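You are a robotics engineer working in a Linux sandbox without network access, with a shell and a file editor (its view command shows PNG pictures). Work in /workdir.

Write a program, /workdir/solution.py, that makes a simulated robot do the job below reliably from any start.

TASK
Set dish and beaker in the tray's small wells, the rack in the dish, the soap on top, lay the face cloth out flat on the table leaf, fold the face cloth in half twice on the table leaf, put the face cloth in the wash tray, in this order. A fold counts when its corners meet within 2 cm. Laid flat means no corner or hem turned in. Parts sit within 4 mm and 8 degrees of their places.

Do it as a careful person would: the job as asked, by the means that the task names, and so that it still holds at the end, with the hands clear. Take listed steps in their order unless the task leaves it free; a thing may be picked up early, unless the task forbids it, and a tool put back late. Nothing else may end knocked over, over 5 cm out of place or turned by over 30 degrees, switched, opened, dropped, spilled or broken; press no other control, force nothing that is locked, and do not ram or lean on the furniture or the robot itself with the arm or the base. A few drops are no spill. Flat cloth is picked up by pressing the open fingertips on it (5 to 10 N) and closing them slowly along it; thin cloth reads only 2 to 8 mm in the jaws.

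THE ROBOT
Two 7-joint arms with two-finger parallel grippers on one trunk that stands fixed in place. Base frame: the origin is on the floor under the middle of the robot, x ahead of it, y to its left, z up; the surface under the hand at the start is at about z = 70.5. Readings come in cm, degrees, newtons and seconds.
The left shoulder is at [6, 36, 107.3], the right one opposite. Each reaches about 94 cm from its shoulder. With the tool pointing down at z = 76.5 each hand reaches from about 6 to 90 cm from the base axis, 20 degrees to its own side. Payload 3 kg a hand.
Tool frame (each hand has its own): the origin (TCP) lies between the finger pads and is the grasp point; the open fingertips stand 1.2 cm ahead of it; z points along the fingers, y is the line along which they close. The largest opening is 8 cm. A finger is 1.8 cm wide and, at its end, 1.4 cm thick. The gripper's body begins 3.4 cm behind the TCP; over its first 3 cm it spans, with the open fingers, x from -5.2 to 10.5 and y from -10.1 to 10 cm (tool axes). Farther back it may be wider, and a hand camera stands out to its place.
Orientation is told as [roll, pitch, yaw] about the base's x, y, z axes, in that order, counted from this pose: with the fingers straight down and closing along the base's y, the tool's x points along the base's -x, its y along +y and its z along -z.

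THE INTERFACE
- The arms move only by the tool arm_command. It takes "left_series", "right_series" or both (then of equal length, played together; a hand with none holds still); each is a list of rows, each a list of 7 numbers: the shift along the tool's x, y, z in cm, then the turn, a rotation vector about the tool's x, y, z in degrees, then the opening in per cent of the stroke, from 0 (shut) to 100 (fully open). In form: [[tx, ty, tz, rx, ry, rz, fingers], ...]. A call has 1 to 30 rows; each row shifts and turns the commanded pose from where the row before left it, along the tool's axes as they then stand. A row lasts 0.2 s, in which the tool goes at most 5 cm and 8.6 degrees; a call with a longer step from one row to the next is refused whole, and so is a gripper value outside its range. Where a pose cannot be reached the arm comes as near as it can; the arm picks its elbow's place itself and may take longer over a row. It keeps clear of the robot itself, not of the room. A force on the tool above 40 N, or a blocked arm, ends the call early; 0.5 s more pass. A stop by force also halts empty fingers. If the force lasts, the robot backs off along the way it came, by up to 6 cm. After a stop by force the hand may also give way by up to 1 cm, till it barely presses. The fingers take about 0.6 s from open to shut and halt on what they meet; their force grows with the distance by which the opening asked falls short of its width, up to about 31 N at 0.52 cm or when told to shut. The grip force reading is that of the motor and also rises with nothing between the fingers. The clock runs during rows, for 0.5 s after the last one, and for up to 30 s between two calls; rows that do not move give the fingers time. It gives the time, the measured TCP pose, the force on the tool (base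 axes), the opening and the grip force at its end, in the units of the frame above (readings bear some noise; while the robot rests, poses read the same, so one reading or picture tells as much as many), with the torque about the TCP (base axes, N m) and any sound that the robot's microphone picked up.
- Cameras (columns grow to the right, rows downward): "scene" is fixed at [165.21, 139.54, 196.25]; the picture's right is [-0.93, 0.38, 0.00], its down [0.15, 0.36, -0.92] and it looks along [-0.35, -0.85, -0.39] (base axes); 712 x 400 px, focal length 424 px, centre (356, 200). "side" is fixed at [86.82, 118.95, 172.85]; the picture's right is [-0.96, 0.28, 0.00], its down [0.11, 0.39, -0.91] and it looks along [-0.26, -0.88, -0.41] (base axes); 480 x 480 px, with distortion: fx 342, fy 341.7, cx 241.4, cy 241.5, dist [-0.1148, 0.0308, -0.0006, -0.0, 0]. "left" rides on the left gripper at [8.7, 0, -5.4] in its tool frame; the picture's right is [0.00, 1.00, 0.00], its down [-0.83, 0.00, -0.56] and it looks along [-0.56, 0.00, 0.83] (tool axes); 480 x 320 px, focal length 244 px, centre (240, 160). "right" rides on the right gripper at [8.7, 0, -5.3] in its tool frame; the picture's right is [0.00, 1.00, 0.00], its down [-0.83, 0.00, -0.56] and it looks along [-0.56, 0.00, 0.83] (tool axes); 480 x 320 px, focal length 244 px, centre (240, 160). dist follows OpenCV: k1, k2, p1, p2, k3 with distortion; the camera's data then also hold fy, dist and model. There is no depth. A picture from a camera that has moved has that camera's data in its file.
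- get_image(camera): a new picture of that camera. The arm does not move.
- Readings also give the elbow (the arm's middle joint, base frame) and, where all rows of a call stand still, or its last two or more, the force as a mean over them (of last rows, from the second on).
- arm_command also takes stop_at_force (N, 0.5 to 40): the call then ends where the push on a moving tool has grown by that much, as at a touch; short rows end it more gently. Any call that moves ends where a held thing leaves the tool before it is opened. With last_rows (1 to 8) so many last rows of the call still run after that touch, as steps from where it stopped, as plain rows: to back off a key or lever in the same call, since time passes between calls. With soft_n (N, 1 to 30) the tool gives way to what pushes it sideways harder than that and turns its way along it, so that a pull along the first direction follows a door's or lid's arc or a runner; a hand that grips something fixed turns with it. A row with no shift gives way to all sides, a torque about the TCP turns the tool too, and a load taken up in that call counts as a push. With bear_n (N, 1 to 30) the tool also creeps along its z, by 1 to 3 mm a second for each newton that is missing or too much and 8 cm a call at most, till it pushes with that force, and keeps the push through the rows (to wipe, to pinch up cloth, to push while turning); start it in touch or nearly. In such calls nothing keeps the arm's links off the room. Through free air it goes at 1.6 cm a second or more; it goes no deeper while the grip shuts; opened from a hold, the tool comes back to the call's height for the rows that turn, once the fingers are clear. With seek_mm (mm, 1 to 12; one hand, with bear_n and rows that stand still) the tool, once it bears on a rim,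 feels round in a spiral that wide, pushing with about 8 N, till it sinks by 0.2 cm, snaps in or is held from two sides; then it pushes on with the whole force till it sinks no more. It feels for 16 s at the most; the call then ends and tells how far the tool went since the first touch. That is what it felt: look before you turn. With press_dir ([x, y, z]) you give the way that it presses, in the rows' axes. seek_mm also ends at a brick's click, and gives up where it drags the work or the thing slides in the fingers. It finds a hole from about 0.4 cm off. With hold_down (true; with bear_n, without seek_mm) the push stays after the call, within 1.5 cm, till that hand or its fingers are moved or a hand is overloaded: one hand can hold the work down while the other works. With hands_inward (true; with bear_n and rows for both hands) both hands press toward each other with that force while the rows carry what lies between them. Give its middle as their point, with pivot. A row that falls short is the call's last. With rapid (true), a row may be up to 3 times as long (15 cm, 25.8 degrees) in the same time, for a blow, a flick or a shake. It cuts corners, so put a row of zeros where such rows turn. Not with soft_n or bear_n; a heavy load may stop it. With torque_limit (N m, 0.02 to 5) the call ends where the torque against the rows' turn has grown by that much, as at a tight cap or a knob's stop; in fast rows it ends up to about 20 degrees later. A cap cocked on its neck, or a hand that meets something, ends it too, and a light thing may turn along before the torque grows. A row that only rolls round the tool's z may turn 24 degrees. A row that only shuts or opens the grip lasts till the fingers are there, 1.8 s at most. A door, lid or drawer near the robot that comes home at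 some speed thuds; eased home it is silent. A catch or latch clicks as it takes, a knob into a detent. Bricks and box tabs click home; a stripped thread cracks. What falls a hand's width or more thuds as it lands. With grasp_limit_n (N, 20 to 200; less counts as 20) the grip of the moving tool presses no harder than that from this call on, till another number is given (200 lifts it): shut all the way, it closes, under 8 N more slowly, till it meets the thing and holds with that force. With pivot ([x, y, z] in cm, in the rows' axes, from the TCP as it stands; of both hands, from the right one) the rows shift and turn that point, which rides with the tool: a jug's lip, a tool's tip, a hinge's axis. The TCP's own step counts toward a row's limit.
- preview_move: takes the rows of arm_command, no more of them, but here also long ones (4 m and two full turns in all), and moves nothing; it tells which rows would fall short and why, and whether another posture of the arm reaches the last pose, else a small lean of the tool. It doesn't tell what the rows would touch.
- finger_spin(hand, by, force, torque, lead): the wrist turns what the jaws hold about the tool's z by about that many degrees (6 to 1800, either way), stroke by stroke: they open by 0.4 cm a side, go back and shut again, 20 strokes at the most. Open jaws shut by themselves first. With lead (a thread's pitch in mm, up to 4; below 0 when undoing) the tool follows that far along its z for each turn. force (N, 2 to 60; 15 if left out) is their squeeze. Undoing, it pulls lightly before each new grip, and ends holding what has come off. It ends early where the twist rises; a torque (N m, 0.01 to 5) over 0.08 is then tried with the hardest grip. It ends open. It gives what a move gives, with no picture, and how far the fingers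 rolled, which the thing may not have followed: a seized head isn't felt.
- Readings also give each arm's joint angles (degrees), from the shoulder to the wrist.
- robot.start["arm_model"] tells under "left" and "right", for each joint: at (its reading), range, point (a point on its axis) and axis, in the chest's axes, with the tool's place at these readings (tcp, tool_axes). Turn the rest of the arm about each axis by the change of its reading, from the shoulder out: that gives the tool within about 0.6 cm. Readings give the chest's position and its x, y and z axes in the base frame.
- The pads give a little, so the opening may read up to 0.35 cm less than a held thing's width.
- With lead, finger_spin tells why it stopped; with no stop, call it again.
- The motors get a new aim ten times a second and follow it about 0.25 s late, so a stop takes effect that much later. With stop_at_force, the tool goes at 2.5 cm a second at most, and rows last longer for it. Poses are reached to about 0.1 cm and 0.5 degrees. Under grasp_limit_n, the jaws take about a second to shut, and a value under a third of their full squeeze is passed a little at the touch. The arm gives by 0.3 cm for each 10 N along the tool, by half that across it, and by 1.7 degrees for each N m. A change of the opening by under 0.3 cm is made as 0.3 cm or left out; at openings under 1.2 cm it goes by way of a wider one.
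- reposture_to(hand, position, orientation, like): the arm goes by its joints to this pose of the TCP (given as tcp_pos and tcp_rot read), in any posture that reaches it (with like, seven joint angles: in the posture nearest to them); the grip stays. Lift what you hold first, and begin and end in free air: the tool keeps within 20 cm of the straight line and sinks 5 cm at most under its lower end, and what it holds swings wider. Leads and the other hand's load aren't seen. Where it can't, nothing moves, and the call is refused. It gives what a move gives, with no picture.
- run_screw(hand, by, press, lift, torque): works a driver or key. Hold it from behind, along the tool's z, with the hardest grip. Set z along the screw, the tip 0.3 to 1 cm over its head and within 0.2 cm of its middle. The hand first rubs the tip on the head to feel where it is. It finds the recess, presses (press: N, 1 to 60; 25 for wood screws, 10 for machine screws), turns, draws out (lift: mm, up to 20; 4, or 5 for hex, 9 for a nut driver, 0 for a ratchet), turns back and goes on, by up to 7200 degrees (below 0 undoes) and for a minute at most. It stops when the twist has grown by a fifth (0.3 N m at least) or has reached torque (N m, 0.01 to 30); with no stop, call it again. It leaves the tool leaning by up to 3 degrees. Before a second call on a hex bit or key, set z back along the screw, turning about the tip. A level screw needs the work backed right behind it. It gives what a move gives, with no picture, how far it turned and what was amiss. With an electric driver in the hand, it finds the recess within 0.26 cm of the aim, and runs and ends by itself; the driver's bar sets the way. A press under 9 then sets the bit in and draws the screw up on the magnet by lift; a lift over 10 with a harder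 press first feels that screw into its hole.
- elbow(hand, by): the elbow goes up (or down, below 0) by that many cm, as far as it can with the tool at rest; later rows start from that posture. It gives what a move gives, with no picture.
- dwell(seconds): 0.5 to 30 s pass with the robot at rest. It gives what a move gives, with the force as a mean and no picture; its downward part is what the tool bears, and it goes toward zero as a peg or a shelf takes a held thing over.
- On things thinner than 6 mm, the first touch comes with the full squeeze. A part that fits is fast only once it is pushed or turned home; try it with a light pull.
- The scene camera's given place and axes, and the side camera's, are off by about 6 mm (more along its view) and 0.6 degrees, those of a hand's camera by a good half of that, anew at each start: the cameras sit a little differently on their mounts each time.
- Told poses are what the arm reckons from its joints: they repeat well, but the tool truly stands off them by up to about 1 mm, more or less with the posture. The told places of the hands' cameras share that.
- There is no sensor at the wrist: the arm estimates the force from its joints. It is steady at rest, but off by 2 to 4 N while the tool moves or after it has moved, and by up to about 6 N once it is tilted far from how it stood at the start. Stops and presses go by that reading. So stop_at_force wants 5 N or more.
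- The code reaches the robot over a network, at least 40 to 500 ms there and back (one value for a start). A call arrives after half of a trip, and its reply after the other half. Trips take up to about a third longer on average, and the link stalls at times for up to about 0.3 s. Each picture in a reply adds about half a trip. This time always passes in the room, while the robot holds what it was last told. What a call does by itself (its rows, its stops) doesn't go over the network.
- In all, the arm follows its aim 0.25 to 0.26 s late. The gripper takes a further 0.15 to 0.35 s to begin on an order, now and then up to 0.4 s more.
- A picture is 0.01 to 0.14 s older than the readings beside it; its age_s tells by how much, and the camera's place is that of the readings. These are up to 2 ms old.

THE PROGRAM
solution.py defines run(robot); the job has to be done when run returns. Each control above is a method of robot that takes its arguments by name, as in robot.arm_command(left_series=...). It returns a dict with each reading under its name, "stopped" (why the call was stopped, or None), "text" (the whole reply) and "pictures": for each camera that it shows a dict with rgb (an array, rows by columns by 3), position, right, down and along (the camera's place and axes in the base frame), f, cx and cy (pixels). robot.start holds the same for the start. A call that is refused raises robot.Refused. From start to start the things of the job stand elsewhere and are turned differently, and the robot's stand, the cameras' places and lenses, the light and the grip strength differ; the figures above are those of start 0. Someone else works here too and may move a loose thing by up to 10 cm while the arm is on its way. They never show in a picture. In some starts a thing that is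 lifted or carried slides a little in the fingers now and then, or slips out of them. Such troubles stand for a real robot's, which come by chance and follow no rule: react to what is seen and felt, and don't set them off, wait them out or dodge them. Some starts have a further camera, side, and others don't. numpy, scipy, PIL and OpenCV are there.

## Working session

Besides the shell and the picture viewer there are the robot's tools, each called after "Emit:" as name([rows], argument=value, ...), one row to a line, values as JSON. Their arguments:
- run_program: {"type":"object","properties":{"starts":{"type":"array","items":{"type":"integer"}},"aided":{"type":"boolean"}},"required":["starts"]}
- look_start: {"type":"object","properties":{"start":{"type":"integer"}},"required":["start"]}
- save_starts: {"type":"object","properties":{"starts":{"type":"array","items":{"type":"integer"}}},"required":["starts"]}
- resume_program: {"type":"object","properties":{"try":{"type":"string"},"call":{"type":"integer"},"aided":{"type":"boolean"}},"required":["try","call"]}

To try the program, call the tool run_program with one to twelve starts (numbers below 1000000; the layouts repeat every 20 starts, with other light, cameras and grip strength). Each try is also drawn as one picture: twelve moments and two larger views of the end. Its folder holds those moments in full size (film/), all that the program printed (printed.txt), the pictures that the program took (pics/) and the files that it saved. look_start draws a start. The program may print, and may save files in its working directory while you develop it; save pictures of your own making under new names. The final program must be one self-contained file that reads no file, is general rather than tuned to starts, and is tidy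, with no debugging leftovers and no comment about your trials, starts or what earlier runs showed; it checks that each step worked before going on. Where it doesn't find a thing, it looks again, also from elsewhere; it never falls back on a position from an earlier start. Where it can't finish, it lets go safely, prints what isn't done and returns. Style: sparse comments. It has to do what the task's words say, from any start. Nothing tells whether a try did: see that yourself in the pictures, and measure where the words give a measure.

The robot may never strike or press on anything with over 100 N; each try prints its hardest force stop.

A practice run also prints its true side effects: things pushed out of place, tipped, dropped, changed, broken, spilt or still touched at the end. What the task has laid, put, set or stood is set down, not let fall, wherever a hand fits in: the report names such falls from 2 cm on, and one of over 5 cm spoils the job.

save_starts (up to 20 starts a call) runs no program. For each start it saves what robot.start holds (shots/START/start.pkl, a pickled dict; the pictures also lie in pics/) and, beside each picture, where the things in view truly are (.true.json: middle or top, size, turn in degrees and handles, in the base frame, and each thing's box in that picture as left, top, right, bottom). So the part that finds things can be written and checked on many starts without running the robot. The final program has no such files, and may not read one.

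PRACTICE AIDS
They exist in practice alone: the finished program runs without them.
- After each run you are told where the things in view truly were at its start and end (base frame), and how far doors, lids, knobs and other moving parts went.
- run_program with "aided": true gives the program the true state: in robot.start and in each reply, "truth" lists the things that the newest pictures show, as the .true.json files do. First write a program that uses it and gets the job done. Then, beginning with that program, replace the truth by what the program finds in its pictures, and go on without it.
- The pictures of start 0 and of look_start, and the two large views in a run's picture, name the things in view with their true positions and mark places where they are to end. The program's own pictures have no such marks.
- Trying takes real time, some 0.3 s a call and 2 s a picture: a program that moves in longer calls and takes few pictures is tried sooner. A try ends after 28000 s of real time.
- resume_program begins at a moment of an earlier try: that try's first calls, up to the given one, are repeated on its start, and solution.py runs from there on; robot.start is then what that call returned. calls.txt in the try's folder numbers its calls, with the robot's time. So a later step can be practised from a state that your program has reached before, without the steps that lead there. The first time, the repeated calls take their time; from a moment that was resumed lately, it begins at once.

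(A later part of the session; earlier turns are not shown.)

```bash
cd /workdir; cat src/00_head.py src/10_vision.py; cat dev.py; cat src/clog.py src/w1.py
```

```text
"""Set up the wash tray: seat the small parts, then spread, fold and stow the face cloth.

Lengths are in cm and angles in degrees, in the robot's base frame.
"""
from collections import namedtuple
from contextlib import suppress
from copy import copy
from itertools import product

import cv2
import numpy as np
from scipy import ndimage
from scipy.optimize import least_squares
from scipy.spatial.transform import Rotation

TABLE = 70.5
HANDS = ("left", "right")
SIDE = {"left": 1.0, "right": -1.0}
OTHER = {"left": "right", "right": "left"}
UP = np.array([0.0, 0.0, 1.0])

STROKE = 8.0
TIP = 1.25
CAMERA_AT = np.array([8.7, 0.0, -5.35])
CAMERA_ALONG = np.array([-0.562, 0.0, 0.827])
CAMERA_DOWN = np.array([-0.827, 0.0, -0.562])
NADIR_PITCH = 34.0

Shape = namedtuple("Shape", "name colour length width height corner bevel glossy")
TRAY = Shape("tray", "tan", 29.0, 21.0, 2.0, 1.1, 0.1, False)
DISH = Shape("dish", "blue", 9.0, 5.8, 2.4, 0.5, 0.1, True)
BEAKER = Shape("beaker", "blue", 5.4, 5.4, 8.0, 2.7, 0.05, True)
RACK = Shape("rack", "brown", 7.8, 4.6, 1.6, 0.15, 0.08, False)
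SOAP = Shape("soap", "yellow", 6.8, 4.2, 2.2, 0.5, 0.4, False)
OBLONG_WELL = Shape("oblong well", "hole", 9.2, 6.0, 1.4, 0.1, 0.0, True)
ROUND_WELL = Shape("round well", "hole", 5.6, 5.6, 1.4, 2.8, 0.0, True)

# Hue (angle of log B/G against log R/G), its tolerance, and the least saturation.
COLOURS = {
    "blue": (143, 32, 0.22),
    "green": (-147, 30, 0.2),
    "yellow": (-74, 11, 0.2),
    "tan": (-61, 13, 0.28),
    "brown": (-37, 17, 0.24),
}


class Failed(Exception):
    """A step that could not be completed."""


def unit(v):
    v = np.asarray(v, float)
    return v / max(np.linalg.norm(v), 1e-9)


def dist(a, b):
    return float(np.linalg.norm(np.asarray(a)[:2] - np.asarray(b)[:2]))


def heading(v):
    return float(np.degrees(np.arctan2(v[1], v[0])))


def direction(angle):
    return np.array([np.cos(np.radians(angle)), np.sin(np.radians(angle))])


def across(v):
    return np.array([-v[1], v[0]])


def wrap(angle, period=360.0):
    return (angle + period / 2) % period - period / 2


def at(xy, z):
    return np.array([xy[0], xy[1], z], float)


def turn(axis, angle):
    return Rotation.from_rotvec(unit(axis) * np.radians(angle)).as_matrix()


def tool_axes(yaw=0.0, pitch=0.0, roll=0.0):
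    angles = Rotation.from_euler("xyz", [roll, pitch, yaw], degrees=True)
    return angles.as_matrix() @ np.diag([-1.0, 1.0, -1.0])


class Pose:
    """Where a rigid thing is: the middle of its underside, and its axes."""

    def __init__(self, foot, axes):
        self.foot = np.array(foot, float)
        self.axes = turn(UP, axes) if np.isscalar(axes) else axes

    @property
    def yaw(self):
        return heading(self.axes[:, 0])

    @property
    def tilt(self):
        return float(np.degrees(np.arccos(np.clip(self.axes[2, 2], -1, 1))))

    def point(self, local):
        return self.foot + np.asarray(local, float) @ self.axes.T

    def nudged(self, delta):
        spin = Rotation.from_rotvec(np.radians(delta[3:])).as_matrix()
        return Pose(self.point(delta[:3]), self.axes @ spin)


# ---------------------------------------------------------------- pictures

class Camera:
    """What is learnt about a hand camera: its mount's error and its colour cast."""

    def __init__(self):
        self.mount = np.zeros(6)
        self.cast = None

    def balanced(self, rgb):
        """The picture scaled so that the grey table reads (1, 1, 1)."""
        image = rgb.astype(np.float32)
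        coarse = cv2.blur(image, (5, 5))[::3, ::3].reshape(-1, 3) + 1
        chroma = np.log(coarse[:, [0, 2]] / coarse[:, [1]])
        grey = bright = coarse[:, 1] > np.percentile(coarse[:, 1], 30)
        cast = np.zeros(2) if self.cast is None else self.cast
        for radius in (0.25, 0.15, 0.08, 0.05) if self.cast is None else (0.06,):
            near = bright & (np.linalg.norm(chroma - cast, axis=1) < radius)
            if near.sum() > 300:
                cast, grey = np.median(chroma[near], axis=0), near
        self.cast = cast if self.cast is None else 0.8 * self.cast + 0.2 * cast
        white = np.median(coarse[grey, 1]) * np.exp([self.cast[0], 0, self.cast[1]])
        return image / white.astype(np.float32)


def sample(image, uv):
    """Bilinear samples of an image at an array of (column, row) points."""
    grid = uv.reshape(uv.shape[0], -1, 2).astype(np.float32)
    values = cv2.remap(image, grid, None, cv2.INTER_LINEAR)
    return values.reshape(uv.shape[:-1] + image.shape[2:])


class View:
    """A hand camera's picture; it follows later corrections of that camera's mount."""

    def __init__(self, picture, camera, gap):
        self.mount = camera.mount
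        self.told_place = np.array(picture["position"], float)
        told = np.array([picture["right"], picture["down"], picture["along"]], float).T
        self.told_axes = Rotation.from_matrix(told).as_matrix()
        self.focal = picture["f"]
        self.centre = np.array([picture["cx"], picture["cy"]]) - 0.5
        self.image = camera.balanced(picture["rgb"])
        self.smooth = cv2.GaussianBlur(self.image, (0, 0), 0.9) + 0.02
        red, green, blue = np.log(self.smooth).transpose(2, 0, 1)
        self.hue = np.degrees(np.arctan2(blue - green, red - green))
        self.saturation = np.hypot(blue - green, red - green)
        rows, columns = np.indices(self.hue.shape)
        fingers = (rows > self.centre[1] + 56) & (abs(columns - self.centre[0]) > 12.5 * gap - 18)
        self.clear = (~fingers).astype(np.float32)
        self.clear[:2] = self.clear[-2:] = self.clear[:, :2] = self.clear[:, -2:] = 0
        self.maps = {}

    def frame(self):
        spin = Rotation.from_rotvec(np.radians(self.mount[3:])).as_matrix()
        return self.told_place + self.told_axes @ self.mount[:3], self.told_axes @ spin

    @property
    def place(self):
        return self.frame()[0]

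    def project(self, points):
        place, axes = self.frame()
        local = (np.asarray(points, float) - place) @ axes
        return self.centre + self.focal * local[..., :2] / np.maximum(local[..., 2:], 0.5)

    def colour(self, name):
        """How much each pixel has the named colour, from 0 to 1."""
        if name not in self.maps:
            if name == "grey":
                match = 2.5 - self.saturation / 0.08
            elif name == "cool":
                match = 1.2 - 4 * np.log(self.smooth[..., 0] / self.smooth[..., 2])
            else:
                hue, tolerance, least = COLOURS[name]
                match = np.clip(2.0 - 1.5 * abs(wrap(self.hue - hue)) / tolerance, 0, 1)
                match *= np.clip(2.0 * self.saturation / least - 1.5, 0, 1)
            if name == "yellow":
                match *= np.clip((self.smooth[..., 0] - 0.4) * 6, 0, 1)
            self.maps[name] = np.clip(match, 0, 1).astype(np.float32)
        return self.maps[name]

    def without(self, shape, pose):
        """This view, with what the thing hides left out."""
        plan = outline(shape)[0] * 1.12
        body = np.vstack([np.c_[plan, np.full(len(plan), z)] for z in (0, shape.height)])
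        hull = cv2.convexHull(self.project(pose.point(body)).astype(np.int32))
        view = copy(self)
        view.clear = cv2.fillConvexPoly(self.clear.copy(), hull, 0)
        return view


class Grid:
    """A top view of a patch of the table: rows run along x, columns along y."""

    def __init__(self, low, high, step):
        self.low, self.step = np.array(low[:2], float), step
        shape = np.ceil((np.array(high[:2]) - self.low) / step).astype(int) + 1
        self.xy = self.low + step * np.indices(shape).transpose(1, 2, 0)

    def cell(self, xy):
        return (np.asarray(xy)[..., :2] - self.low) / self.step

    def pixels(self, view, z):
        return view.project(np.dstack([self.xy, np.full(self.xy.shape[:2], z)]))

    def merge(self, views, z, channel):
        """Mean of a channel over the views at height z, and how many views see each cell."""
        total = count = 0.0
        for view in views:
            uv = self.pixels(view, z)
            seen = sample(view.clear, uv)
            total, count = total + seen * sample(channel(view), uv), count + seen
        return total / np.maximum(count, 1e-3), count


# ---------------------------------------------------------------- rigid things

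def outline(shape):
    """Points round the shape's plan, set in by its bevel, and their outward normals."""
    radius = shape.corner - shape.bevel
    half = np.array([shape.length, shape.width]) / 2 - shape.corner
    if half.max() < 0.01:
        normals = direction(np.arange(0, 360, 6.0)).T
        return radius * normals, normals
    points, normals = [], []
    for k, sign in product((0, 1), (1, -1)):
        normal = sign * np.eye(2)[k]
        reach = half[1 - k] - 0.15
        spots = np.linspace(-reach, reach, int(np.clip(7 * reach, 12, 36)))
        if shape.name == "rack" and k == 0:
            # Only the runners reach the rack's ends.
            spots = np.outer((1, -1), np.linspace(1.7, reach, 5)).ravel()
        for s in spots:
            points.append(normal * (half[k] + radius) + s * np.eye(2)[1 - k])
            normals.append(normal)
    return np.array(points), np.array(normals)


def visible_edge(view, shape, pose):
    """The outline as this view sees it, in the thing's own axes, with image normals."""
    plan, normals = outline(shape)
    eye = (view.place - pose.foot) @ pose.axes
    facing = ((eye[:2] - plan) * normals).sum(axis=1)
    # Seen at a grazing angle, the tray's wall mirrors the table.
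    keep = (facing < 0) | (facing > 0.35 * eye[2]) | (shape is not TRAY)
    plan, normals, wall_shows = plan[keep], normals[keep], facing[keep] > shape.bevel
    z = np.where(wall_shows & (not shape.glossy), shape.bevel, shape.height - shape.bevel)
    local = np.c_[plan, z]
    uv = view.project(pose.point(local))
    along = view.project(pose.point(local + 0.05 * np.c_[across(normals.T).T, 0 * z])) - uv
    outward = across(along.T).T / np.maximum(np.linalg.norm(along, axis=1, keepdims=True), 1e-9)
    rim = view.project(pose.point(local + 0.05 * np.c_[normals, 0 * z])) - uv
    outward *= np.sign((outward * rim).sum(axis=1, keepdims=True))
    bulge = view.focal * shape.bevel / np.linalg.norm(eye - local, axis=1)
    return local, outward, bulge[:, None] * outward


def edge_strength(view, shape, line, profile):
    """Along lines that run outward: the contrast, and where the colours suit the thing's edge."""
    def change(values, gap):
        return values[:, 6 + gap:values.shape[1] - 6 + gap] - values[:, 6 - gap:-6 - gap]

    if shape.colour == "hole":
        light = np.log(profile.sum(axis=2) + 0.3)
        return change(light, 1), (sample(view.colour("tan"), line)[:, 12:] > 0.4) & (change(light, 5) > 0.15)
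    own = sample(view.colour(shape.colour), line)
    slope = np.linalg.norm(change(profile, 1), axis=2)
    inside, outside = np.maximum(own[:, :-12], own[:, 2:-10]) > 0.4, own[:, 12:] < 0.4
    if shape.colour in ("blue", "tan"):
        warmth = (profile[..., 0] - profile[..., 2]) * (1 if shape.colour == "tan" else -1)
        slope += 2 * np.clip(-change(warmth, 1), -0.02, None)
        outside = (outside & (change(warmth, 4) < -0.015)) | (change(warmth, 4) < -0.075)
    return slope, inside & outside


def match_edge(view, shape, pose, reach):
    """Find the thing's edge within `reach` pixels of where the pose puts it."""
    local, outward, bulge = visible_edge(view, shape, pose)
    uv = view.project(pose.point(local)) + bulge
    steps = np.arange(-reach - 3, reach + 3.1, 0.5)
    line = uv[:, None] + steps[:, None] * outward[:, None]
    aside = across(outward.T).T[:, None]
    profile = sum(sample(view.image, line + k * aside) for k in (-1, 0, 1)) / 3
    profile = ndimage.gaussian_filter1d(profile, 1.2, axis=1)
    slope, plausible = edge_strength(view, shape, line, profile)
    score, clear = slope * plausible, sample(view.clear, line)
    rows, best = np.arange(len(uv)), score[:, 1:-1].argmax(axis=1) + 1
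    before, peak, after = (slope[rows, best + k] for k in (-1, 0, 1))
    shift = np.clip((after - before) / np.maximum(2 * (2 * peak - before - after), 1e-6), -1, 1)
    offset = steps[6:-6][best] + 0.5 * shift
    seen = clear[:, len(steps) // 2] > 0.99
    found = seen & (score[rows, best] > 0.05) & (clear[rows, best + 6] > 0.99)
    target = uv + offset[:, None] * outward - bulge
    return local[found], outward[found], target[found], offset[found], int(seen.sum())


def fit(pairs, poses, free=(0, 1, 5), mounts=(), reaches=(7, 4, 2.5), spread=None):
    """Fit poses (by shape) and camera mounts to the edges seen in (view, shape) pairs."""
    shapes, free = list(poses), list(free)
    spread = np.array([3, 3, 3, 20, 20, 20] if spread is None else spread, float)

    def apply(x):
        for k, mount in enumerate(mounts):
            mount[:] = x[len(shapes) * len(free) + 6 * k:][:6]
        moved = {}
        for k, shape in enumerate(shapes):
            delta = np.zeros(6)
            delta[free] = x[k * len(free):][:len(free)]
            moved[shape] = poses[shape].nudged(delta)
        return moved

    def residuals(x, matches, softness):
        now = apply(x)
        misses = np.concatenate([((view.project(now[shape].point(local)) - target) * outward).sum(axis=1)
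                                 for view, shape, (local, outward, target, _, _) in matches])
        return np.r_[np.sign(misses) * softness * np.sqrt(np.log1p((misses / softness) ** 2)), x / scale]

    scale = np.concatenate([spread[free]] * len(shapes) + [np.full(6, 0.3)] * len(mounts))
    x = np.concatenate([np.zeros(len(shapes) * len(free))] + [m.copy() for m in mounts])
    for reach in reaches:
        now = apply(x)
        matches = [(view, shape, match_edge(view, shape, now[shape], reach)) for view, shape in pairs]
        for softness in (reach / 2, reach / 6):
            x = least_squares(residuals, x, args=(matches, softness), x_scale=scale, max_nfev=10).x
    return apply(x)


def support(views, shape, pose, within=1.3):
    """The share of the outline in view that lies on a matching edge, and the share in view."""
    matches = [match_edge(view, shape, pose, 3) for view in views]
    seen = sum(m[4] for m in matches)
    hits = sum(int((abs(m[3]) < within).sum()) for m in matches)
    return hits / max(seen, 1), max(m[4] for m in matches) / len(outline(shape)[0])


def footprint(shape, yaw, xy, margin=0.0):
    """Which of the offsets xy lie within the shape's plan, grown by a margin."""
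    local = np.stack([xy @ direction(yaw), xy @ direction(yaw + 90)], axis=-1)
    half = np.array([shape.length, shape.width]) / 2 - shape.corner
    return np.linalg.norm(np.maximum(abs(local) - half, 0), axis=-1) < shape.corner + margin


def candidates(views, shape, low, high, base, count=3):
    """Likely poses on a level at height `base`, from a top view of the thing's colour."""
    step = 0.8 if shape is TRAY else 0.3
    size = int((np.hypot(shape.length, shape.width) / 2 + 1.5) / step)
    grid = Grid(np.array(low[:2]) - size * step, np.array(high[:2]) + size * step, step)
    top = base + shape.height
    colour, seen = grid.merge(views, top, lambda v: v.colour(shape.colour))
    if shape.colour == "blue":
        dark, _ = grid.merge(views, top, lambda v: v.colour("blue") * (v.saturation > 0.85))
        colour = (colour + dark) / 2 if shape is BEAKER else colour - 0.3 * dark
    colour = (colour * (seen > 0.5)).astype(np.float32)
    offsets = step * (np.indices((2 * size + 1,) * 2).transpose(1, 2, 0) - size)
    yaws = [0] if shape is BEAKER else range(0, 180, 10)
    scores = []
    for yaw in yaws:
        body = footprint(shape, yaw, offsets)
        ring = footprint(shape, yaw, offsets, 1.4) & ~body
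        kernel = body / body.sum() - 0.7 * ring / ring.sum()
        scores.append(cv2.filter2D(colour, -1, kernel.astype(np.float32)))
    scores = np.array(scores)
    scores[:, :size] = scores[:, -size:] = scores[:, :, :size] = scores[:, :, -size:] = -1
    found = []
    while len(found) < count and scores.max() > 0.2:
        k, i, j = np.unravel_index(scores.argmax(), scores.shape)
        found.append((scores[k, i, j], Pose(at(grid.xy[i, j], base), float(yaws[k]))))
        scores[:, np.linalg.norm(grid.xy - grid.xy[i, j], axis=2) < 0.45 * shape.width] = -1
    return found


def detect(views, shape, low, high, levels=(TABLE,), within=1.3, taken=()):
    """The thing's pose within a box of the table, away from spots already taken, or None.

    With several levels to try, its height and tilt are fitted too.
    """
    best, best_score = None, 0.0
    pairs, free = [(view, shape) for view in views], range(6) if len(levels) > 1 else (0, 1, 5)
    for base in levels:
        for likeness, guess in candidates(views, shape, low, high, base):
            if any(dist(guess.foot, spot) < 3 for spot in taken):
                continue
            pose = fit(pairs, {shape: guess}, free, reaches=(9, 5, 3), spread=(3, 3, 1, 6, 6, 20))[shape]
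            share, shown = support(views, shape, pose, within)
            if share >= 0.5 and shown > 0.5 and share + likeness / 2 > best_score:
                best, best_score = pose, share + likeness / 2
    return best


import pickle,glob,json,time,numpy as np,cv2
exec(open('src/00_head.py').read()); exec(open('src/10_vision.py').read())
from mont import mont
def load(f,mount=None):
    if not f.endswith('.pkl'): f=glob.glob('runs/'+f+'*.pkl')[0]
    r=pickle.load(open(f,'rb')); h=next(iter(r['pictures']))
    cam=Camera(); cam.mount=r['mount'] if mount is None else mount; cam.cast=r.get('cast')
    v=View(r['pictures'][h],cam,r['last'][h+'_finger_gap']); v.r=r; v.f=f
    return v
NAMES={TRAY:'wash tray',DISH:'soap dish',RACK:'soap rack',SOAP:'bar of soap',BEAKER:'beaker'}
def truth(s):
    out={}
    for f in glob.glob(f'shots/{s%20}/pics/*.true.json'):
        for t in json.load(open(f))['things']:
            for sh,n in NAMES.items():
                if t['name']==n and 'centre' in t: out[sh]=Pose(at(t['centre'],70.5),t['yaw']+(90. if sh is TRAY else 0.))
    return out
def show(v,poses,k=2):
    im=cv2.resize(np.clip(v.image[...,::-1]*130,0,255).astype(np.uint8),None,fx=k,fy=k,interpolation=cv2.INTER_CUBIC)
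    for sh,p in poses.items():
        if p is None: continue
        l,o,b=visible_edge(v,sh,p)
        for u in v.project(p.point(l))+b: cv2.circle(im,tuple(np.clip(np.round((u+.5)*k-.5),-99,9999).astype(int).tolist()),0,(0,0,255),-1)
        l,o,t,off,n=match_edge(v,sh,p,3)
        for u,e in zip(t,off):
            if abs(e)>1.3: cv2.circle(im,tuple(np.round((u+.5)*k-.5).astype(int).tolist()),1,(0,255,255),-1)
    return im
def tool(v):
    h=next(iter(v.r['pictures'])); l=v.r['last']; ro,pi,ya=l[h+'_tcp_rot']
    return np.array(l[h+'_tcp_pos']),tool_axes(ya,pi,ro)
exec(open('src/20_motion.py').read()); exec(open('src/30_parts.py').read()); exec(open('src/40_cloth.py').read())
def tcorn(v):
    for t in v.r.get('truth',[]):
        if t['name']=='face cloth': return np.array(t['own_corners'])
CLOTHLOG[0]=False
def tcs(arms):
    t=true_thing(arms,'face cloth','own_corners')
    return (t['own_corners'],t['lies_open']) if t else None
def _wrap(name,fmt):
    f=getattr(Cloth,name)
    def g(self,*a,**k):
        r=f(self,*a,**k); log('##',name,*fmt(self,a,r)); return r
    setattr(Cloth,name,g)
def cstr(c): return '(%.1f,%.1f a%d f%.1f)'%(*c.tip,c.angle,c.flaw)
def _ov(s,a,r):
    q,m=r.quad(); return ['n%d'%s.arms.n,'area %d'%r.area,q.round(1).tolist(),side_lengths(q).round(1).tolist(),'misfit %.1f ruck %.1f'%(m,r.rucked),'stage',s.stage(r),'TRUE',tcs(s.arms)]
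_wrap('overview',_ov)
_wrap('best_pair',lambda s,a,r:['%.1f'%r[0],r[1] and {h:cstr(c) for h,c in r[1].items()},[cstr(c) for c in a[0].corners()]])
_wrap('take_corners',lambda s,a,r:[r,{h:(cstr(c),s.arms.gap(h)) for h,c in a[0].items()}])
_wrap('take_side',lambda s,a,r:[r,s.arms.gap(a[0]),s.arms.pose(a[0])[0]])
_wrap('carry',lambda s,a,r:[r,[s.arms.pose(h)[0].round(1).tolist() for h in a[0]]])
for n in('shake_out','pull','lay','fold_once','fold_again','stow','brush'): _wrap(n,lambda s,a,r:[True,'t%d'%s.arms.state['clock']])
def cloth_stage(cl):
    try: cl.put_away(); print('done',cl.arms.state['clock'],int(time.time()-_T0))
    except Failed as e: print('FAILED',e,cl.arms.state['clock'],int(time.time()-_T0))
_carry=Cloth.carry
def carry(self,paths,*a,**k):
    h=next(iter(paths)); fold=sys._getframe(1).f_code.co_name.startswith('fold')
    if fold: self.arms.look(h); log('## held',tcs(self.arms))
    r=_carry(self,paths,*a,**k)
    if fold: self.arms.look(h); log('## over',tcs(self.arms))
    return r
Cloth.carry=carry
_held=Parts.held
def held(self,view,shape,below):
    r=_held(self,view,shape,below); log('misfit',shape.name,below,r and self.arms.pose('left')[0][2]-r.foot[2],r and r.foot); return r
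Parts.held=held
_so=Parts.socket
def socket(self,view,shape):
    r=_so(self,view,shape); log('socket',r and r.foot); return r
Parts.socket=socket
_sits=Parts.sits
def sits(self,shape):
    r=_sits(self,shape); log('sits',shape.name,r,self.poses[shape].foot-self.seat_pose(shape).foot,self.poses[shape].yaw); return r
Parts.sits=sits
_find=Parts.find
def find(self,shape):
    _find(self,shape); p=self.poses[shape]; print('find',shape.name,p.foot.round(1),round(p.yaw),round(p.tilt))
Parts.find=find
_sv=Parts.survey
def survey(self):
    _sv(self); log('survey',*[(s.name,p.foot.round(2).tolist(),round(p.yaw,1)) for s,p in self.poses.items()])
Parts.survey=survey
_ft=Parts.find_tray
def find_tray(self):
    again=TRAY in self.poses; _ft(self)
    if again: print('find_tray',_tag(),self.tray.foot.round(2))
Parts.find_tray=find_tray
_pa=Cloth.put_away
def put_away(self):
    log('## parts done',self.arms.state['clock']); _pa(self); print('done',self.arms.state['clock'],int(time.time()-_T0))
Cloth.put_away=put_away
_ovv=Cloth.overview
def overview(self,*a):
    if time.time()-_T0>CAP*60: raise Failed('dev time cap')
    return _ovv(self,*a)
Cloth.overview=overview
CAP=55
```

```bash
cd /workdir; cat src/40_cloth.py src/90_run.py
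```

```text
# ---------------------------------------------------------------- the face cloth: seeing it

CLOTH_SIDE = 29.7
LAYER = 0.4

# A point of the cloth's outline: `along` is its place on the way round, `flaw` grows
# the less it looks like one of the cloth's own corners lying flat.
Corner = namedtuple("Corner", "tip outward angle along flaw")


def line_through(points):
    middle = points.mean(axis=0)
    way = np.linalg.svd(points - middle)[2][0]
    return middle, way * np.sign(way @ (points[-1] - points[0]) or 1)


def meeting(first, second):
    """Where two lines, each a point and a direction, cross."""
    normal = across(second[1])
    return first[0] + first[1] * ((second[0] - first[0]) @ normal) / (first[1] @ normal or 1e-9)


class Patch:
    """The cloth's outline at height z, as far as the views agree on it."""

    SPACING = 0.25

    def __init__(self, views, low, high, z):
        self.grid = grid = Grid(low, high, 0.15)
        green, seen = grid.merge(views, z, lambda v: v.colour("green"))
        green = cv2.GaussianBlur((green * (seen > 0.5)).astype(np.float32), (0, 0), 1)
        solid = (green > np.where(seen > 1.5, 0.62, 0.5)).astype(np.uint8)
        contours = cv2.findContours(solid, cv2.RETR_EXTERNAL, cv2.CHAIN_APPROX_NONE)[0]
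        contour = max(contours, key=cv2.contourArea, default=np.zeros((1, 1, 2), np.int32))
        self.mask = cv2.fillPoly(np.zeros_like(solid), [contour], 1) > 0
        self.area = self.mask.sum() * grid.step ** 2
        self.middle = grid.xy[self.mask].mean(axis=0)
        self.whole = bool((seen[ndimage.binary_dilation(self.mask, iterations=4)] > 0.5).all())
        first, last = (grid.merge([view], z, lambda v: v.colour("green"))[0] for view in (views[0], views[-1]))
        self.parallax = abs(first - last) * (seen > 1.9)
        light = np.log(grid.merge(views, z, lambda v: v.smooth[..., 1])[0] + 0.02).astype(np.float32)
        self.shading = cv2.GaussianBlur(light, (0, 0), 1.5)
        self.inner = ndimage.binary_erosion(self.mask, iterations=5)
        self.rucked = self.shadow_area(views, z)

        points = ndimage.gaussian_filter1d(grid.low + grid.step * contour[:, 0, ::-1], 1.5, axis=0, mode="wrap")
        if (across(points.T).T * np.roll(points, -1, axis=0)).sum() < 0:
            points = points[::-1]
        closed = np.vstack([points, points[:1]])
        way = np.r_[0, np.cumsum(np.linalg.norm(np.diff(closed, axis=0), axis=1))]
        self.length = way[-1]
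        self.along = np.arange(0, self.length + 1e-6, self.SPACING)
        self.points = np.c_[np.interp(self.along, way, closed[:, 0]), np.interp(self.along, way, closed[:, 1])]
        back, ahead = self.points - self.point(self.along - 1.25), self.point(self.along + 1.25) - self.points
        self.bend = np.degrees(np.arctan2((across(back.T).T * ahead).sum(axis=1), (back * ahead).sum(axis=1)))

    def shadow_area(self, views, z):
        """The area, well inside the outline, where the light changes as it does at a ruck or a hem."""
        steep = False
        for view in views:
            light, seen = self.grid.merge([view], z, lambda v: v.smooth[..., 1])
            slope = ndimage.gaussian_gradient_magnitude(np.log(light + 0.02), 1.5) / self.grid.step
            steep |= (slope > 0.33) & (ndimage.minimum_filter(seen, 11) > 0.99)
        return (steep & ndimage.binary_erosion(self.mask, iterations=13)).sum() * self.grid.step ** 2

    def point(self, along):
        return self.points[np.round(np.asarray(along) / self.SPACING).astype(int) % len(self.points)]

    def features(self, along):
        """The outline near a place, read as two straight sides that meet."""
        spot = self.point(along)
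        sides = [self.point(along + sign * np.linspace(0.8, 3.8, 13)) for sign in (-1, 1)]
        lines = [line_through(side) for side in sides]
        angle = (heading(lines[0][1]) - heading(lines[1][1])) % 360
        tip = meeting(*lines) if 35 < angle < 135 else spot
        wavy = max(abs((side - middle) @ across(way)).max() for side, (middle, way) in zip(sides, lines))
        radius = np.linalg.norm(self.grid.xy - spot, axis=2)
        raised = self.parallax[radius < 3.5].sum() * self.grid.step ** 2 / 7
        shades = self.shading[self.inner & (radius < 4.5)]
        return (tip if dist(tip, spot) < 0.9 else spot, -direction(heading(lines[1][1]) + angle / 2), angle,
                dist(tip, spot), wavy, raised, shades.std() if len(shades) > 20 else 0.3)

    def corner_at(self, along):
        tip, outward, angle, blunt, wavy, raised, uneven = self.features(along)
        flaw = (min(max(abs(angle - 88) - 8, 0) / 15, 2.5) + 2 * min(max(blunt - 0.6, 0), 0.7)
                + 4 * max(wavy - 0.12, 0) + 2 * max(raised - 0.2, 0) + 6 * max(uneven - 0.06, 0))
        return Corner(tip, outward, angle, along, flaw)

    def corners(self):
        bend = ndimage.gaussian_filter1d(self.bend, 1, mode="wrap")
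        peaks = (bend == ndimage.maximum_filter1d(bend, 15, mode="wrap")) & (bend > 35)
        return [self.corner_at(along) for along in self.along[peaks]]

    def holds(self):
        """The corners, and points along the rest of the outline, that could be pinched."""
        corners = self.corners()
        others = [self.corner_at(along) for along in np.arange(0, self.length, 2.0)
                  if all(abs(wrap(along - corner.along, self.length)) > 3.5 for corner in corners)]
        return corners, [point for point in others if point.angle < 200]

    def kinks(self, first, second):
        """The length of the shorter way round between two corners, and its sharpest bend."""
        span = wrap(second.along - first.along, self.length)
        inside = abs(wrap(self.along - first.along - span / 2, self.length)) < abs(span) / 2 - 2.5
        return abs(span), abs(self.bend[inside]).max(initial=0)

    def quad(self):
        """The corners of the four-sided figure that fits the outline, and the worst misfit.

        They run near left, near right, far right, far left.
        """
        box = cv2.boxPoints(cv2.minAreaRect(self.points.astype(np.float32))).astype(float)
        box = np.array(sorted(box, key=lambda p: (heading(p - box.mean(axis=0)) - 90) % 360))
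        for _ in range(2):
            lines = []
            for start, end in zip(box, np.roll(box, -1, axis=0)):
                way, length = unit(end - start), dist(start, end)
                place, depth = (self.points - start) @ way, (self.points - start) @ across(way)
                near = (abs(place - length / 2) < length / 2 - 1.2) & (depth < 3)
                lines.append(line_through(self.points[near]) if near.sum() > 5 else (start, way))
            box = np.array([meeting(lines[k - 1], lines[k]) for k in range(4)])
        rim = np.linspace(box, np.roll(box, -1, axis=0), 40).reshape(-1, 1, 2)
        gaps = np.linalg.norm(rim - self.points, axis=2)
        return box, max(gaps.min(axis=1).max(), gaps.min(axis=0).max())


def side_lengths(quad):
    """Of the near, right, far and left sides."""
    return np.linalg.norm(np.roll(quad, -1, axis=0) - quad, axis=1)


# ---------------------------------------------------------------- the face cloth: handling it

# How far in from the edge a pinch is made, how wide it starts, through how many layers,
# and the least gap that they leave between the jaws.
Pinch = namedtuple("Pinch", "inset opening layers thickness")
CORNER_PINCH = Pinch(2.2, 3.8, 1, 0.26)
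TOP_PINCH = Pinch(2.2, 3.3, 1, 0.26)
HEM_PINCH = Pinch(1.7, 3.8, 1, 0.26)
END_PINCH = Pinch(2.6, 4.2, 2, 0.78)
SPINE_PINCH = Pinch(3.9, 6.5, 4, 1.4)
TOUCH = TABLE + TIP + 0.3
# The stages of the work; at each, the outline's near, right, far and left sides, and their play.
# The hem that the cloth was laid by lies a little short, so it belongs far: inside the folds.
FLAT, HALVED, QUARTERED, STOWED = range(4)
OUTLINES = {FLAT: (29.9, 29.2, 28.9, 29.2), HALVED: (30.0, 15.0) * 2,
            QUARTERED: (15.1, 15.1, 14.8, 15.1), STOWED: (14.3, 15.2) * 2}
PLAY = {FLAT: 0.85, HALVED: 1.6, QUARTERED: 1.25, STOWED: 2.2}
# The gripper's body and its camera reach about 3 cm beyond these points of the tool frame.
BODY_CORE = np.array([(0, y, 0) for y in (-7.2, -3.6, 0, 3.6, 7.2)] + [(7.5, 0, 0)])
TAUT_WIDTH = 25.5
# The hands' way as they lay the cloth: along the sweep from the leaf's middle, and height.
# The level stretch drags the lower hem a little, so that it trails instead of tucking under.
HANGING = (-20.0, 32.0)
SWEEP = ((-18.5, 26.0), (-10.5, 25.2), (-2.3, 19.5), (6.3, 10.3), (10.7, 5.0), (13.4, 2.3))


def widened(pinch, extra):
    return pinch._replace(inset=pinch.inset + extra / 2, opening=pinch.opening + extra)


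def facing(outward):
    """Tool axes that close across this direction, with the camera on its side."""
    return tool_axes(heading(outward) + 180)


def corner_grip(hand, corner, pinch=CORNER_PINCH):
    """The tool pose that pinches up a ridge along a corner's diagonal."""
    axes = facing(corner.outward)
    return leant(hand, at(corner.tip - pinch.inset * corner.outward, TOUCH), axes, axes[:, 1])


def elbow_room(poses):
    """The room to spare, seen from above, between the two arms and between the two hands."""
    arms = np.linalg.norm(arm_spans({hand: position for hand, (position, _) in poses.items()}), axis=2)
    girth = np.interp(np.linspace(0, 1, len(arms)), (0.83, 1), (9.75, 7.75))
    left, right = ((position + BODY_CORE @ axes.T)[:, :2] for position, axes in poses.values())
    return min((arms - girth[:, None] - girth).min(), np.linalg.norm(left[:, None] - right, axis=2).min() - 9)


def swing(starts, ends):
    """Paths for both hands from one pair of poses to another, bent apart where they would meet."""
    paths = {hand: [] for hand in HANDS}
    for share in np.linspace(0, 1, 9):
        poses = {hand: blend(hand, starts[hand], ends[hand], share) for hand in HANDS}
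        apart = unit(poses["left"][0] - poses["right"][0]) * max(-elbow_room(poses), 0) / 2
        for hand, (position, axes) in poses.items():
            paths[hand].append((position + SIDE[hand] * apart, axes))
    return paths


def sweep_way(left, right, middle):
    """1 if cloth held at these two points is laid away from the robot with its face up, else -1."""
    return 1 if across(left - right) @ (middle - right) > 0 else -1


def arch(start, end, height):
    """Points of a half wave from one point over to another."""
    angles = np.linspace(0, np.pi, 11)[1:]
    shares = (1 - np.cos(angles)) / 4 + angles / (2 * np.pi)
    return start + np.outer(shares, end - start) + np.outer(height * np.sin(angles), UP)


class Cloth:
    """Spreads, folds and stows the face cloth."""

    def __init__(self, arms, parts):
        self.arms, self.parts = arms, parts
        self.middle = None
        self.reached = -1
        self.released = []
        self.crease_side = 0

    @property
    def home(self):
        """The middle of the place on the leaf where the cloth is spread."""
        return np.array([self.parts.leaf_x, self.parts.tray.foot[1] - 35])

    @property
    def well(self):
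        return self.parts.tray.point([*LARGE_WELL, 0])[:2]

    # ---- looking

    def views_of(self, spot, distance):
        """Pictures of a spot from both sides."""
        arms, target = self.arms, at(spot + (0.5, 0), TABLE)
        arms.opening.update(left=STROKE, right=STROKE)
        poses = {hand: vantage(hand, target, distance, 0, NADIR_PITCH, -SIDE[hand] * 26) for hand in HANDS}
        arms.reach(poses)
        return [arms.look(hand) for hand in HANDS]

    def overview(self, layers=1):
        """Find the whole cloth, first where it was last seen."""
        for spot in (self.middle, self.home, self.home - (0, 30), self.home + (0, 20)):
            for _ in range(2):
                patch = Patch(self.views_of(spot, 42), spot - 40, spot + 40, TABLE + 0.3 + (layers - 1) * LAYER / 2)
                if patch.area < 60:
                    break
                if patch.whole and dist(patch.middle, spot) < 12:
                    self.middle = patch.middle
                    return patch
                spot = patch.middle
        raise Failed("the face cloth was not found")

    def close_up(self, hand, spot, layers=1):
        return Patch([self.arms.look(hand)], spot - 12, spot + 12, TABLE + 0.3 + (layers - 1) * LAYER / 2)

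    def stage(self, patch):
        """How far the work on the cloth has come; None if it lies in no neat shape."""
        quad, misfit = patch.quad()
        fits = [stage for stage, sides in OUTLINES.items() if abs(side_lengths(quad) - sides).max() < PLAY[stage]]
        if abs(quad - self.well).max() < 10:
            return STOWED if STOWED in fits and misfit < 2 and patch.rucked < 8 else None
        on_leaf = abs(quad[:, 0] - self.home[0]).max() < 18.5 and quad[:, 1].max() < self.home[1] + 17
        for stage in (FLAT, HALVED, QUARTERED) if on_leaf else (QUARTERED,):
            area = OUTLINES[stage][0] * OUTLINES[stage][1]
            if stage in fits and misfit < 1.3 and patch.rucked < 2.5 and abs(patch.area - area) < 6 + 0.033 * area:
                return stage
        return None

    # ---- gripping

    def hover(self, grips, pinch):
        self.arms.opening.update({hand: pinch.opening for hand in grips})
        goals = {hand: parked(hand) for hand in HANDS}
        goals.update({hand: (position + 8 * UP, axes) for hand, (position, axes) in grips.items()})
        return self.arms.reach(goals)

    def pinch(self, grips, pinch, inward):
        """Press the open fingertips on the cloth and close them along it; whether all hands hold it.

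        The hands give way inward as they close, so that the rest of the cloth stays where it is.
        """
        arms, rise = self.arms, (pinch.layers - 1) * LAYER + 0.6
        arms.move({hand: [(position + (rise + 2.5) * UP, axes)] for hand, (position, axes) in grips.items()}, speed=2)
        arms.move({hand: [(position + rise * UP, axes)] for hand, (position, axes) in grips.items()},
                  speed=0.5, ease=0, stop_at_force=12)
        for _ in range(4):
            arms.grip({hand: pinch.opening for hand in grips}, rows=5, bear_n=7)
            on_cloth = all(arms.pose(hand)[0][2] > TABLE + TIP + 0.09 for hand in grips)
            if not on_cloth or all(arms.force(hand)[2] > 3.5 for hand in grips):
                break
        if on_cloth:
            stroke = (pinch.opening - 0.5 * pinch.layers) / 2
            drift = {hand: at(inward[hand], 0) * abs(axes[:2, 1] @ inward[hand]) * stroke
                     for hand, (_, axes) in grips.items()}
            arms.grip({hand: 1.0 + 0.4 * pinch.layers for hand in grips}, rows=6, drift=drift, bear_n=7)
            for _ in range(3):
                if arms.grip({hand: 0 for hand in grips}, rows=3, bear_n=7):
                    break
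            if all(arms.gap(hand) > pinch.thickness for hand in grips):
                return True
            # Opening the way they closed, the fingers smooth out what they have gathered.
< truncated lines 295-314 >
...ch(grips, pinch, inward)

    def seize(self, corners, inward, pinch):
        """Take corners; after a miss, once more with a wider pinch."""
        return any(self.take_corners(corners, inward, widened(pinch, extra)) for extra in (0, 0.7))

    def let_go(self, hands, pinch):
        self.released = [self.arms.pose(hand)[0] for hand in hands]
        if any(self.arms.opening[hand] < pinch.opening - 0.8 for hand in hands):
            self.arms.grip({hand: pinch.opening - 0.8 for hand in hands}, rows=1)
        self.arms.shift({hand: 7 * UP for hand in hands}, speed=2)

    def carry(self, paths, pinch, speed=2.2, settle=0):
        """Move the pinched cloth. If that ends early, set down what is still held."""
        arms = self.arms
        if arms.move(paths, speed=speed, settle=settle) and all(arms.gap(hand) > 0.15 for hand in paths):
            return True
        goals = {}
        for hand in paths:
            position, axes = arms.pose(hand)
            if arms.gap(hand) > 0.15:
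                spot = self.on_leaf(position[:2]) if position[2] > TABLE + 10 else position
                goals[hand] = [(at(spot, min(position[2], TOUCH + 3)), axes)]
        if goals:
            arms.move(goals, speed=2.2)
        self.let_go(paths, pinch)
        return False

    def on_leaf(self, spot):
        return np.clip(spot, self.home - (9, 25), self.home + (9, 12))

    # ---- spreading

    def grip_cost(self, hand, corner):
        """Endless where the pinch would be off the leaf or too near the seated parts."""
        position, axes = corner_grip(hand, corner)
        tall = [self.parts.seat_pose(shape).foot for shape in (BEAKER, SOAP)]
        room = min(dist(point, spot) for point in position + BODY_CORE @ axes.T for spot in tall)
        brink = abs(position[0] - self.home[0]) - 15.5
        if brink > 1.8 or room < 8.5:
            return np.inf
        return corner.flaw + 3 * max(strain(hand, position, axes), 0) + max(brink, 0)

    def repeat_cost(self, *corners):
        """Taking hold just where the hands last let go would only repeat that move."""
        return 3.0 * all(any(dist(corner.tip, spot) < 5 for spot in self.released) for corner in corners)

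    def on_crease(self, patch, point):
        """Whether a point is on the side where the cloth, if it lies double, was last folded or let go."""
        return patch.area < 560 and self.crease_side * (point.tip[0] - patch.middle[0]) > 3

    def best_hold(self, patch, bias):
        """The hand and the point of the outline for a one-handed move."""
        corners, others = patch.holds()
        options = [(self.grip_cost(hand, point) + self.repeat_cost(point) + bias(hand, point) + toll, hand, point)
                   for points, toll in ((corners, 0), (others, 8)) for hand, point in product(HANDS, points)]
        cost, hand, point = min(options, key=lambda option: option[0])
        if np.isinf(cost):
            raise Failed("the face cloth lies where it cannot be pinched safely")
        return hand, point

    def best_pair(self, patch):
        """The two points of the outline, by hand, that most likely are the ends of one hem."""
        points = sum(patch.holds(), [])
        holds = [[(point, corner_grip(hand, point), self.grip_cost(hand, point)) for point in points] for hand in HANDS]
        options = []
        for (left, left_grip, left_cost), (right, right_grip, right_cost) in product(*holds):
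            room = elbow_room({"left": left_grip, "right": right_grip})
            if room > 1.5:
                span, kink = patch.kinks(left, right)
                cost = min(max(abs(span - CLOTH_SIDE) - 1.5, 0) / 3, 3) + min(max(kink - 20, 0) / 25, 1.5)
                cost += left_cost + right_cost + max(5.5 - room, 0) / 3 + self.repeat_cost(left, right)
                cost += 0.6 * (sweep_way(left.tip, right.tip, patch.middle) < 0)
                cost += 3.0 * (self.on_crease(patch, left) and self.on_crease(patch, right))
                options.append((cost, {"left": left, "right": right}))
        return min(options, key=lambda option: option[0], default=(np.inf, None))

    def pull(self, patch):
        """Draw the likeliest corner out from the heap."""
        hand, corner = self.best_hold(patch, lambda hand, point: dist(shoulder(hand), point.tip) / 200)
        if not self.seize({hand: corner}, {hand: -corner.outward}, CORNER_PINCH):
            return
        position, axes = self.arms.pose(hand)
        spots = self.home + np.array(list(product(range(-11, 12), range(-22, 14))))
        goal = min(spots, key=lambda spot: dist(spot, position) + 3 * max(strain(hand, at(spot, TOUCH), axes), 0)
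                   + 3 * max(dist(position, patch.middle) + 8 - dist(spot, patch.middle), 0))
        path = [position + 3 * UP, at(goal, TOUCH + 3.5), at(goal, TOUCH + 1)]
        if self.carry({hand: [(point, axes) for point in path]}, CORNER_PINCH):
            self.let_go([hand], CORNER_PINCH)
        self.middle = patch.middle + (goal - position[:2]) / 2

    def shake_out(self, patch):
        """Let the cloth hang from the top layer of a corner, then trail it down along the leaf.

        Folding leaves the loose corners at the near right, so that side comes first.
        """
        hand, corner = self.best_hold(patch, lambda hand, point: 2 * (hand == "left") + 0.12 * point.tip.sum())
        if not self.seize({hand: corner}, {hand: -corner.outward}, TOP_PINCH):
            return
        (position, axes), trailing = self.arms.pose(hand), facing((0, SIDE[hand]))
        lane = [self.home + (-2, -8 + SIDE[hand] * y) for y in range(-18, 21)]
        lane = [spot for spot in lane if strain(hand, at(spot, TABLE + 35), trailing) < 0] or lane[-1:]
        path = [(at(position, TABLE + 22), axes)]
        path += [leant(hand, at(lane[0] + share * (lane[-1] - lane[0]), TABLE + height), trailing)
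                 for share, height in ((0, 36), (0.2, 30), (0.6, 17), (1, 2.5))]
        if self.carry({hand: path}, CORNER_PINCH):
            self.let_go([hand], CORNER_PINCH)
        self.middle, self.crease_side = (lane[0] + lane[-1]) / 2, 0

    def lay(self, patch, corners):
        """Lift the cloth by two points, draw it taut between them and sweep it down on the leaf."""
        arms = self.arms
        inward = {hand: unit(corners[OTHER[hand]].tip - corners[hand].tip) for hand in HANDS}
        # A cloth that has been laid down double is taken by its top layer alone.
        if not self.seize(corners, inward, TOP_PINCH if self.crease_side and patch.area < 600 else CORNER_PINCH):
            return
        left, right = (arms.pose(hand)[0][:2] for hand in HANDS)
        self.crease_side = sweep = sweep_way(left, right, patch.middle)

        def poses(hand, stations):
            early, aside = max(width - 27, 0) / 4, 13 - width * (hand == "right")
            return [leant(hand, at(self.home + (sweep * (way - early * (way + 20) / 17), aside), TABLE + height),
                          facing((sweep, SIDE[hand]))) for way, height in stations]

        def tension():
            return (arms.force("right")[1] - arms.force("left")[1]) / 2

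        width = np.clip(dist(left, right), 19.5, TAUT_WIDTH - 1.5)
        lifted = {hand: (at(arms.pose(hand)[0], TABLE + 20), arms.pose(hand)[1]) for hand in HANDS}
        hanging = {hand: poses(hand, [HANGING])[0] for hand in HANDS}
        if not self.carry(swing(lifted, hanging), CORNER_PINCH, speed=3, settle=3):
            return
        slack = min(tension(), 1.5)
        while tension() - slack < 2.2 and width < 37:
            width += 1.0 if width < 27 else 2.0
            if not self.carry({hand: poses(hand, [HANGING]) for hand in HANDS}, CORNER_PINCH, speed=1, settle=2):
                return
        if self.carry({hand: poses(hand, SWEEP) for hand in HANDS}, CORNER_PINCH):
            self.let_go(HANDS, CORNER_PINCH)
        self.middle = self.home

    def spread(self):
        """Lay the cloth flat, and return its outline."""
        pulls = idle = widest = 0
        for _ in range(40):
            patch = self.overview()
            if self.stage(patch) == FLAT:
                return patch
            idle, widest = 0 if patch.area > widest + 25 else idle + 1, max(widest, patch.area)
            cost, corners = self.best_pair(patch)
            packed = patch.area < 300 and patch.quad()[1] < 1.6
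            if packed or idle > 6 or (pulls > 1 and np.isinf(cost)):
                self.shake_out(patch)
                pulls = idle = widest = 0
            elif cost < (np.inf if pulls > 1 or (pulls and idle) or patch.area > 600 else 1.5 + 1.5 * pulls):
                self.lay(patch, corners)
                pulls = 0
            else:
                self.pull(patch)
                pulls += 1
        raise Failed("the face cloth could not be laid flat")

    # ---- folding

    def fold_once(self, patch, extra):
        """Bring the far corners over to the near ones."""
        quad = patch.quad()[0]
        way = (quad[0] + quad[1] - quad[2] - quad[3]) / 2
        ahead, left = -unit(way), unit(quad[0] + quad[3] - quad[1] - quad[2])
        far = {hand: Corner(tip, unit(ahead + SIDE[hand] * left), 90, 0, 0) for hand, tip in zip(HANDS, quad[:1:-1])}

        def hem_grip(hand, corner, pinch):
            return at(corner.tip - pinch.inset * ahead - 1.6 * SIDE[hand] * left, TOUCH), facing(SIDE[hand] * left)

        if not self.take_corners(far, {hand: -ahead for hand in HANDS}, widened(HEM_PINCH, extra), hem_grip):
            return
        # The top layer is set a little to the right: on the inside of the second fold, it gains that back.
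        way += (7.3 + 2 * extra) * ahead - 0.7 * left
        paths = {}
        for hand in HANDS:
            position, axes = self.arms.pose(hand)
            paths[hand] = [(point, axes) for point in arch(position, at(position[:2] + way, TOUCH + 2.6), 10.5)]
        if self.carry(paths, HEM_PINCH):
            self.let_go(HANDS, HEM_PINCH)
        self.middle = quad.mean(axis=0) - 6 * ahead

    def take_side(self, hand, quad, pinch):
        """Pinch the middle of the left side, after a close look at it."""
        spot, outward = (quad[0] + quad[3]) / 2, across(unit(quad[3] + quad[2] - quad[0] - quad[1]))
        axes = facing(across(outward))
        if not self.hover({hand: (at(spot - pinch.inset * outward, TOUCH + 2), axes)}, pinch):
            return False
        offsets = self.close_up(hand, spot, pinch.layers).points - spot
        beyond = (offsets @ outward)[(abs(offsets @ across(outward)) < 2.5) & (abs(offsets @ outward) < 3)]
        if len(beyond) < 8 or abs(np.median(beyond)) > 1.5:
            return False
        position = at(spot + (np.median(beyond) - pinch.inset) * outward, TOUCH)
        return self.pinch({hand: (position, axes)}, pinch, {hand: -outward})

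    def fold_again(self, patch, extra):
        """Bring the left end over to the right one."""
        quad = patch.quad()[0]
        if not self.take_side("right", quad, END_PINCH):
            return
        position, axes = self.arms.pose("right")
        way = (quad[1] + quad[2] - quad[0] - quad[3]) / 2
        left = -unit(way)
        end = at(position[:2] + way + 8.75 * left + 0.4 * across(left), TOUCH + 4.4)
        # The hand rolls over with the flap, which would else stay curled back behind the fingers.
        path = [(point, turn(at(across(left), 0), -45 * min((k + 1) / 8, 1)) @ axes)
                for k, point in enumerate(arch(position, end, 9))]
        if self.carry({"right": path}, END_PINCH):
            self.let_go(["right"], END_PINCH)
        self.middle = quad.mean(axis=0) - 6 * left

    def brush(self, patch):
        """Where the top flap has stayed curled back, stroke it over; returns the new outline."""
        for opening in (STROKE, 0.6):
            quad = patch.quad()[0]
            if self.stage(patch) is not None or abs(side_lengths(quad) - OUTLINES[QUARTERED]).max() > 3:
                break
            end, left = (quad[1] + quad[2]) / 2, unit(quad[0] + quad[3] - quad[1] - quad[2])
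            axes = facing(-left)
            path = [(at(end + back * left, TABLE + TIP + height), axes)
                    for back, height in ((11, 4.5), (10, 2.5), (7, 2.5), (4, 4.5), (1, 7))]
            self.arms.opening["right"] = opening
            if self.arms.go("right", path[0]):
                self.arms.move({"right": path[1:]}, speed=2.5)
            patch = self.overview(4)
        return patch

    def stow(self, patch, extra):
        """Take the folded cloth by its spine and slide it over the rim into the large well."""
        self.parts.follow_tray()
        if not self.take_side("left", patch.quad()[0], widened(SPINE_PINCH, extra)):
            return
        position, axes = self.arms.pose("left")
        path = [(at(position[:2] + (0, y), TABLE + height), axes) for y, height in ((2.5, 5.5), (7, 7))]
        path += [(at(self.well + (0, y), TABLE + height), tool_axes(self.parts.tray.yaw))
                 for y, height in ((-14, 7), (-2, 7), (2.5, 6), (3.7, 3.8))]
        if self.carry({"left": path}, SPINE_PINCH, speed=2):
            self.let_go(["left"], SPINE_PINCH)
        self.middle = self.arms.pose("left")[0][:2] - (0, 3.7)

    def put_away(self):
        """Spread, fold and stow the cloth; where a step goes wrong, begin again."""
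        self.middle = self.home + (-6, 4)
        for _ in range(6):
            patch, self.reached, misses = self.spread(), FLAT, 0
            while misses < 4:
                (self.fold_once, self.fold_again, self.stow)[self.reached](patch, 0.3 * misses)
                patch = self.overview(2 if self.reached == FLAT else 4)
                if self.reached == HALVED:
                    patch = self.brush(patch)
                stage = self.stage(patch)
                if stage not in (self.reached, self.reached + 1):
                    break
                self.reached, misses = stage, misses + 1 if stage == self.reached else 0
                if stage == STOWED:
                    return
            self.reached = -1
        raise Failed("the face cloth could not be folded and stowed")


# ---------------------------------------------------------------- the job

CLOTH_STEPS = ("lay the face cloth flat", "fold it once", "fold it again", "put it in the tray")


def run(robot):
    arms = Arms(robot)
    parts = Parts(arms)
    cloth = Cloth(arms, parts)
    try:
        parts.survey()
        parts.seat_all()
        cloth.put_away()
        for shape in (BEAKER, SOAP):
            parts.confirm(shape)
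    except Failed as failure:
        undone = [f"seat the {shape.name}" for shape in SEATS if shape not in parts.seated]
        undone += CLOTH_STEPS[cloth.reached + 1:]
        print(f"Stopped: {failure}. Not done: {', '.join(undone) or 'the last look at the tray'}.")
    finally:
        with suppress(Failed):
            arms.withdraw()
```

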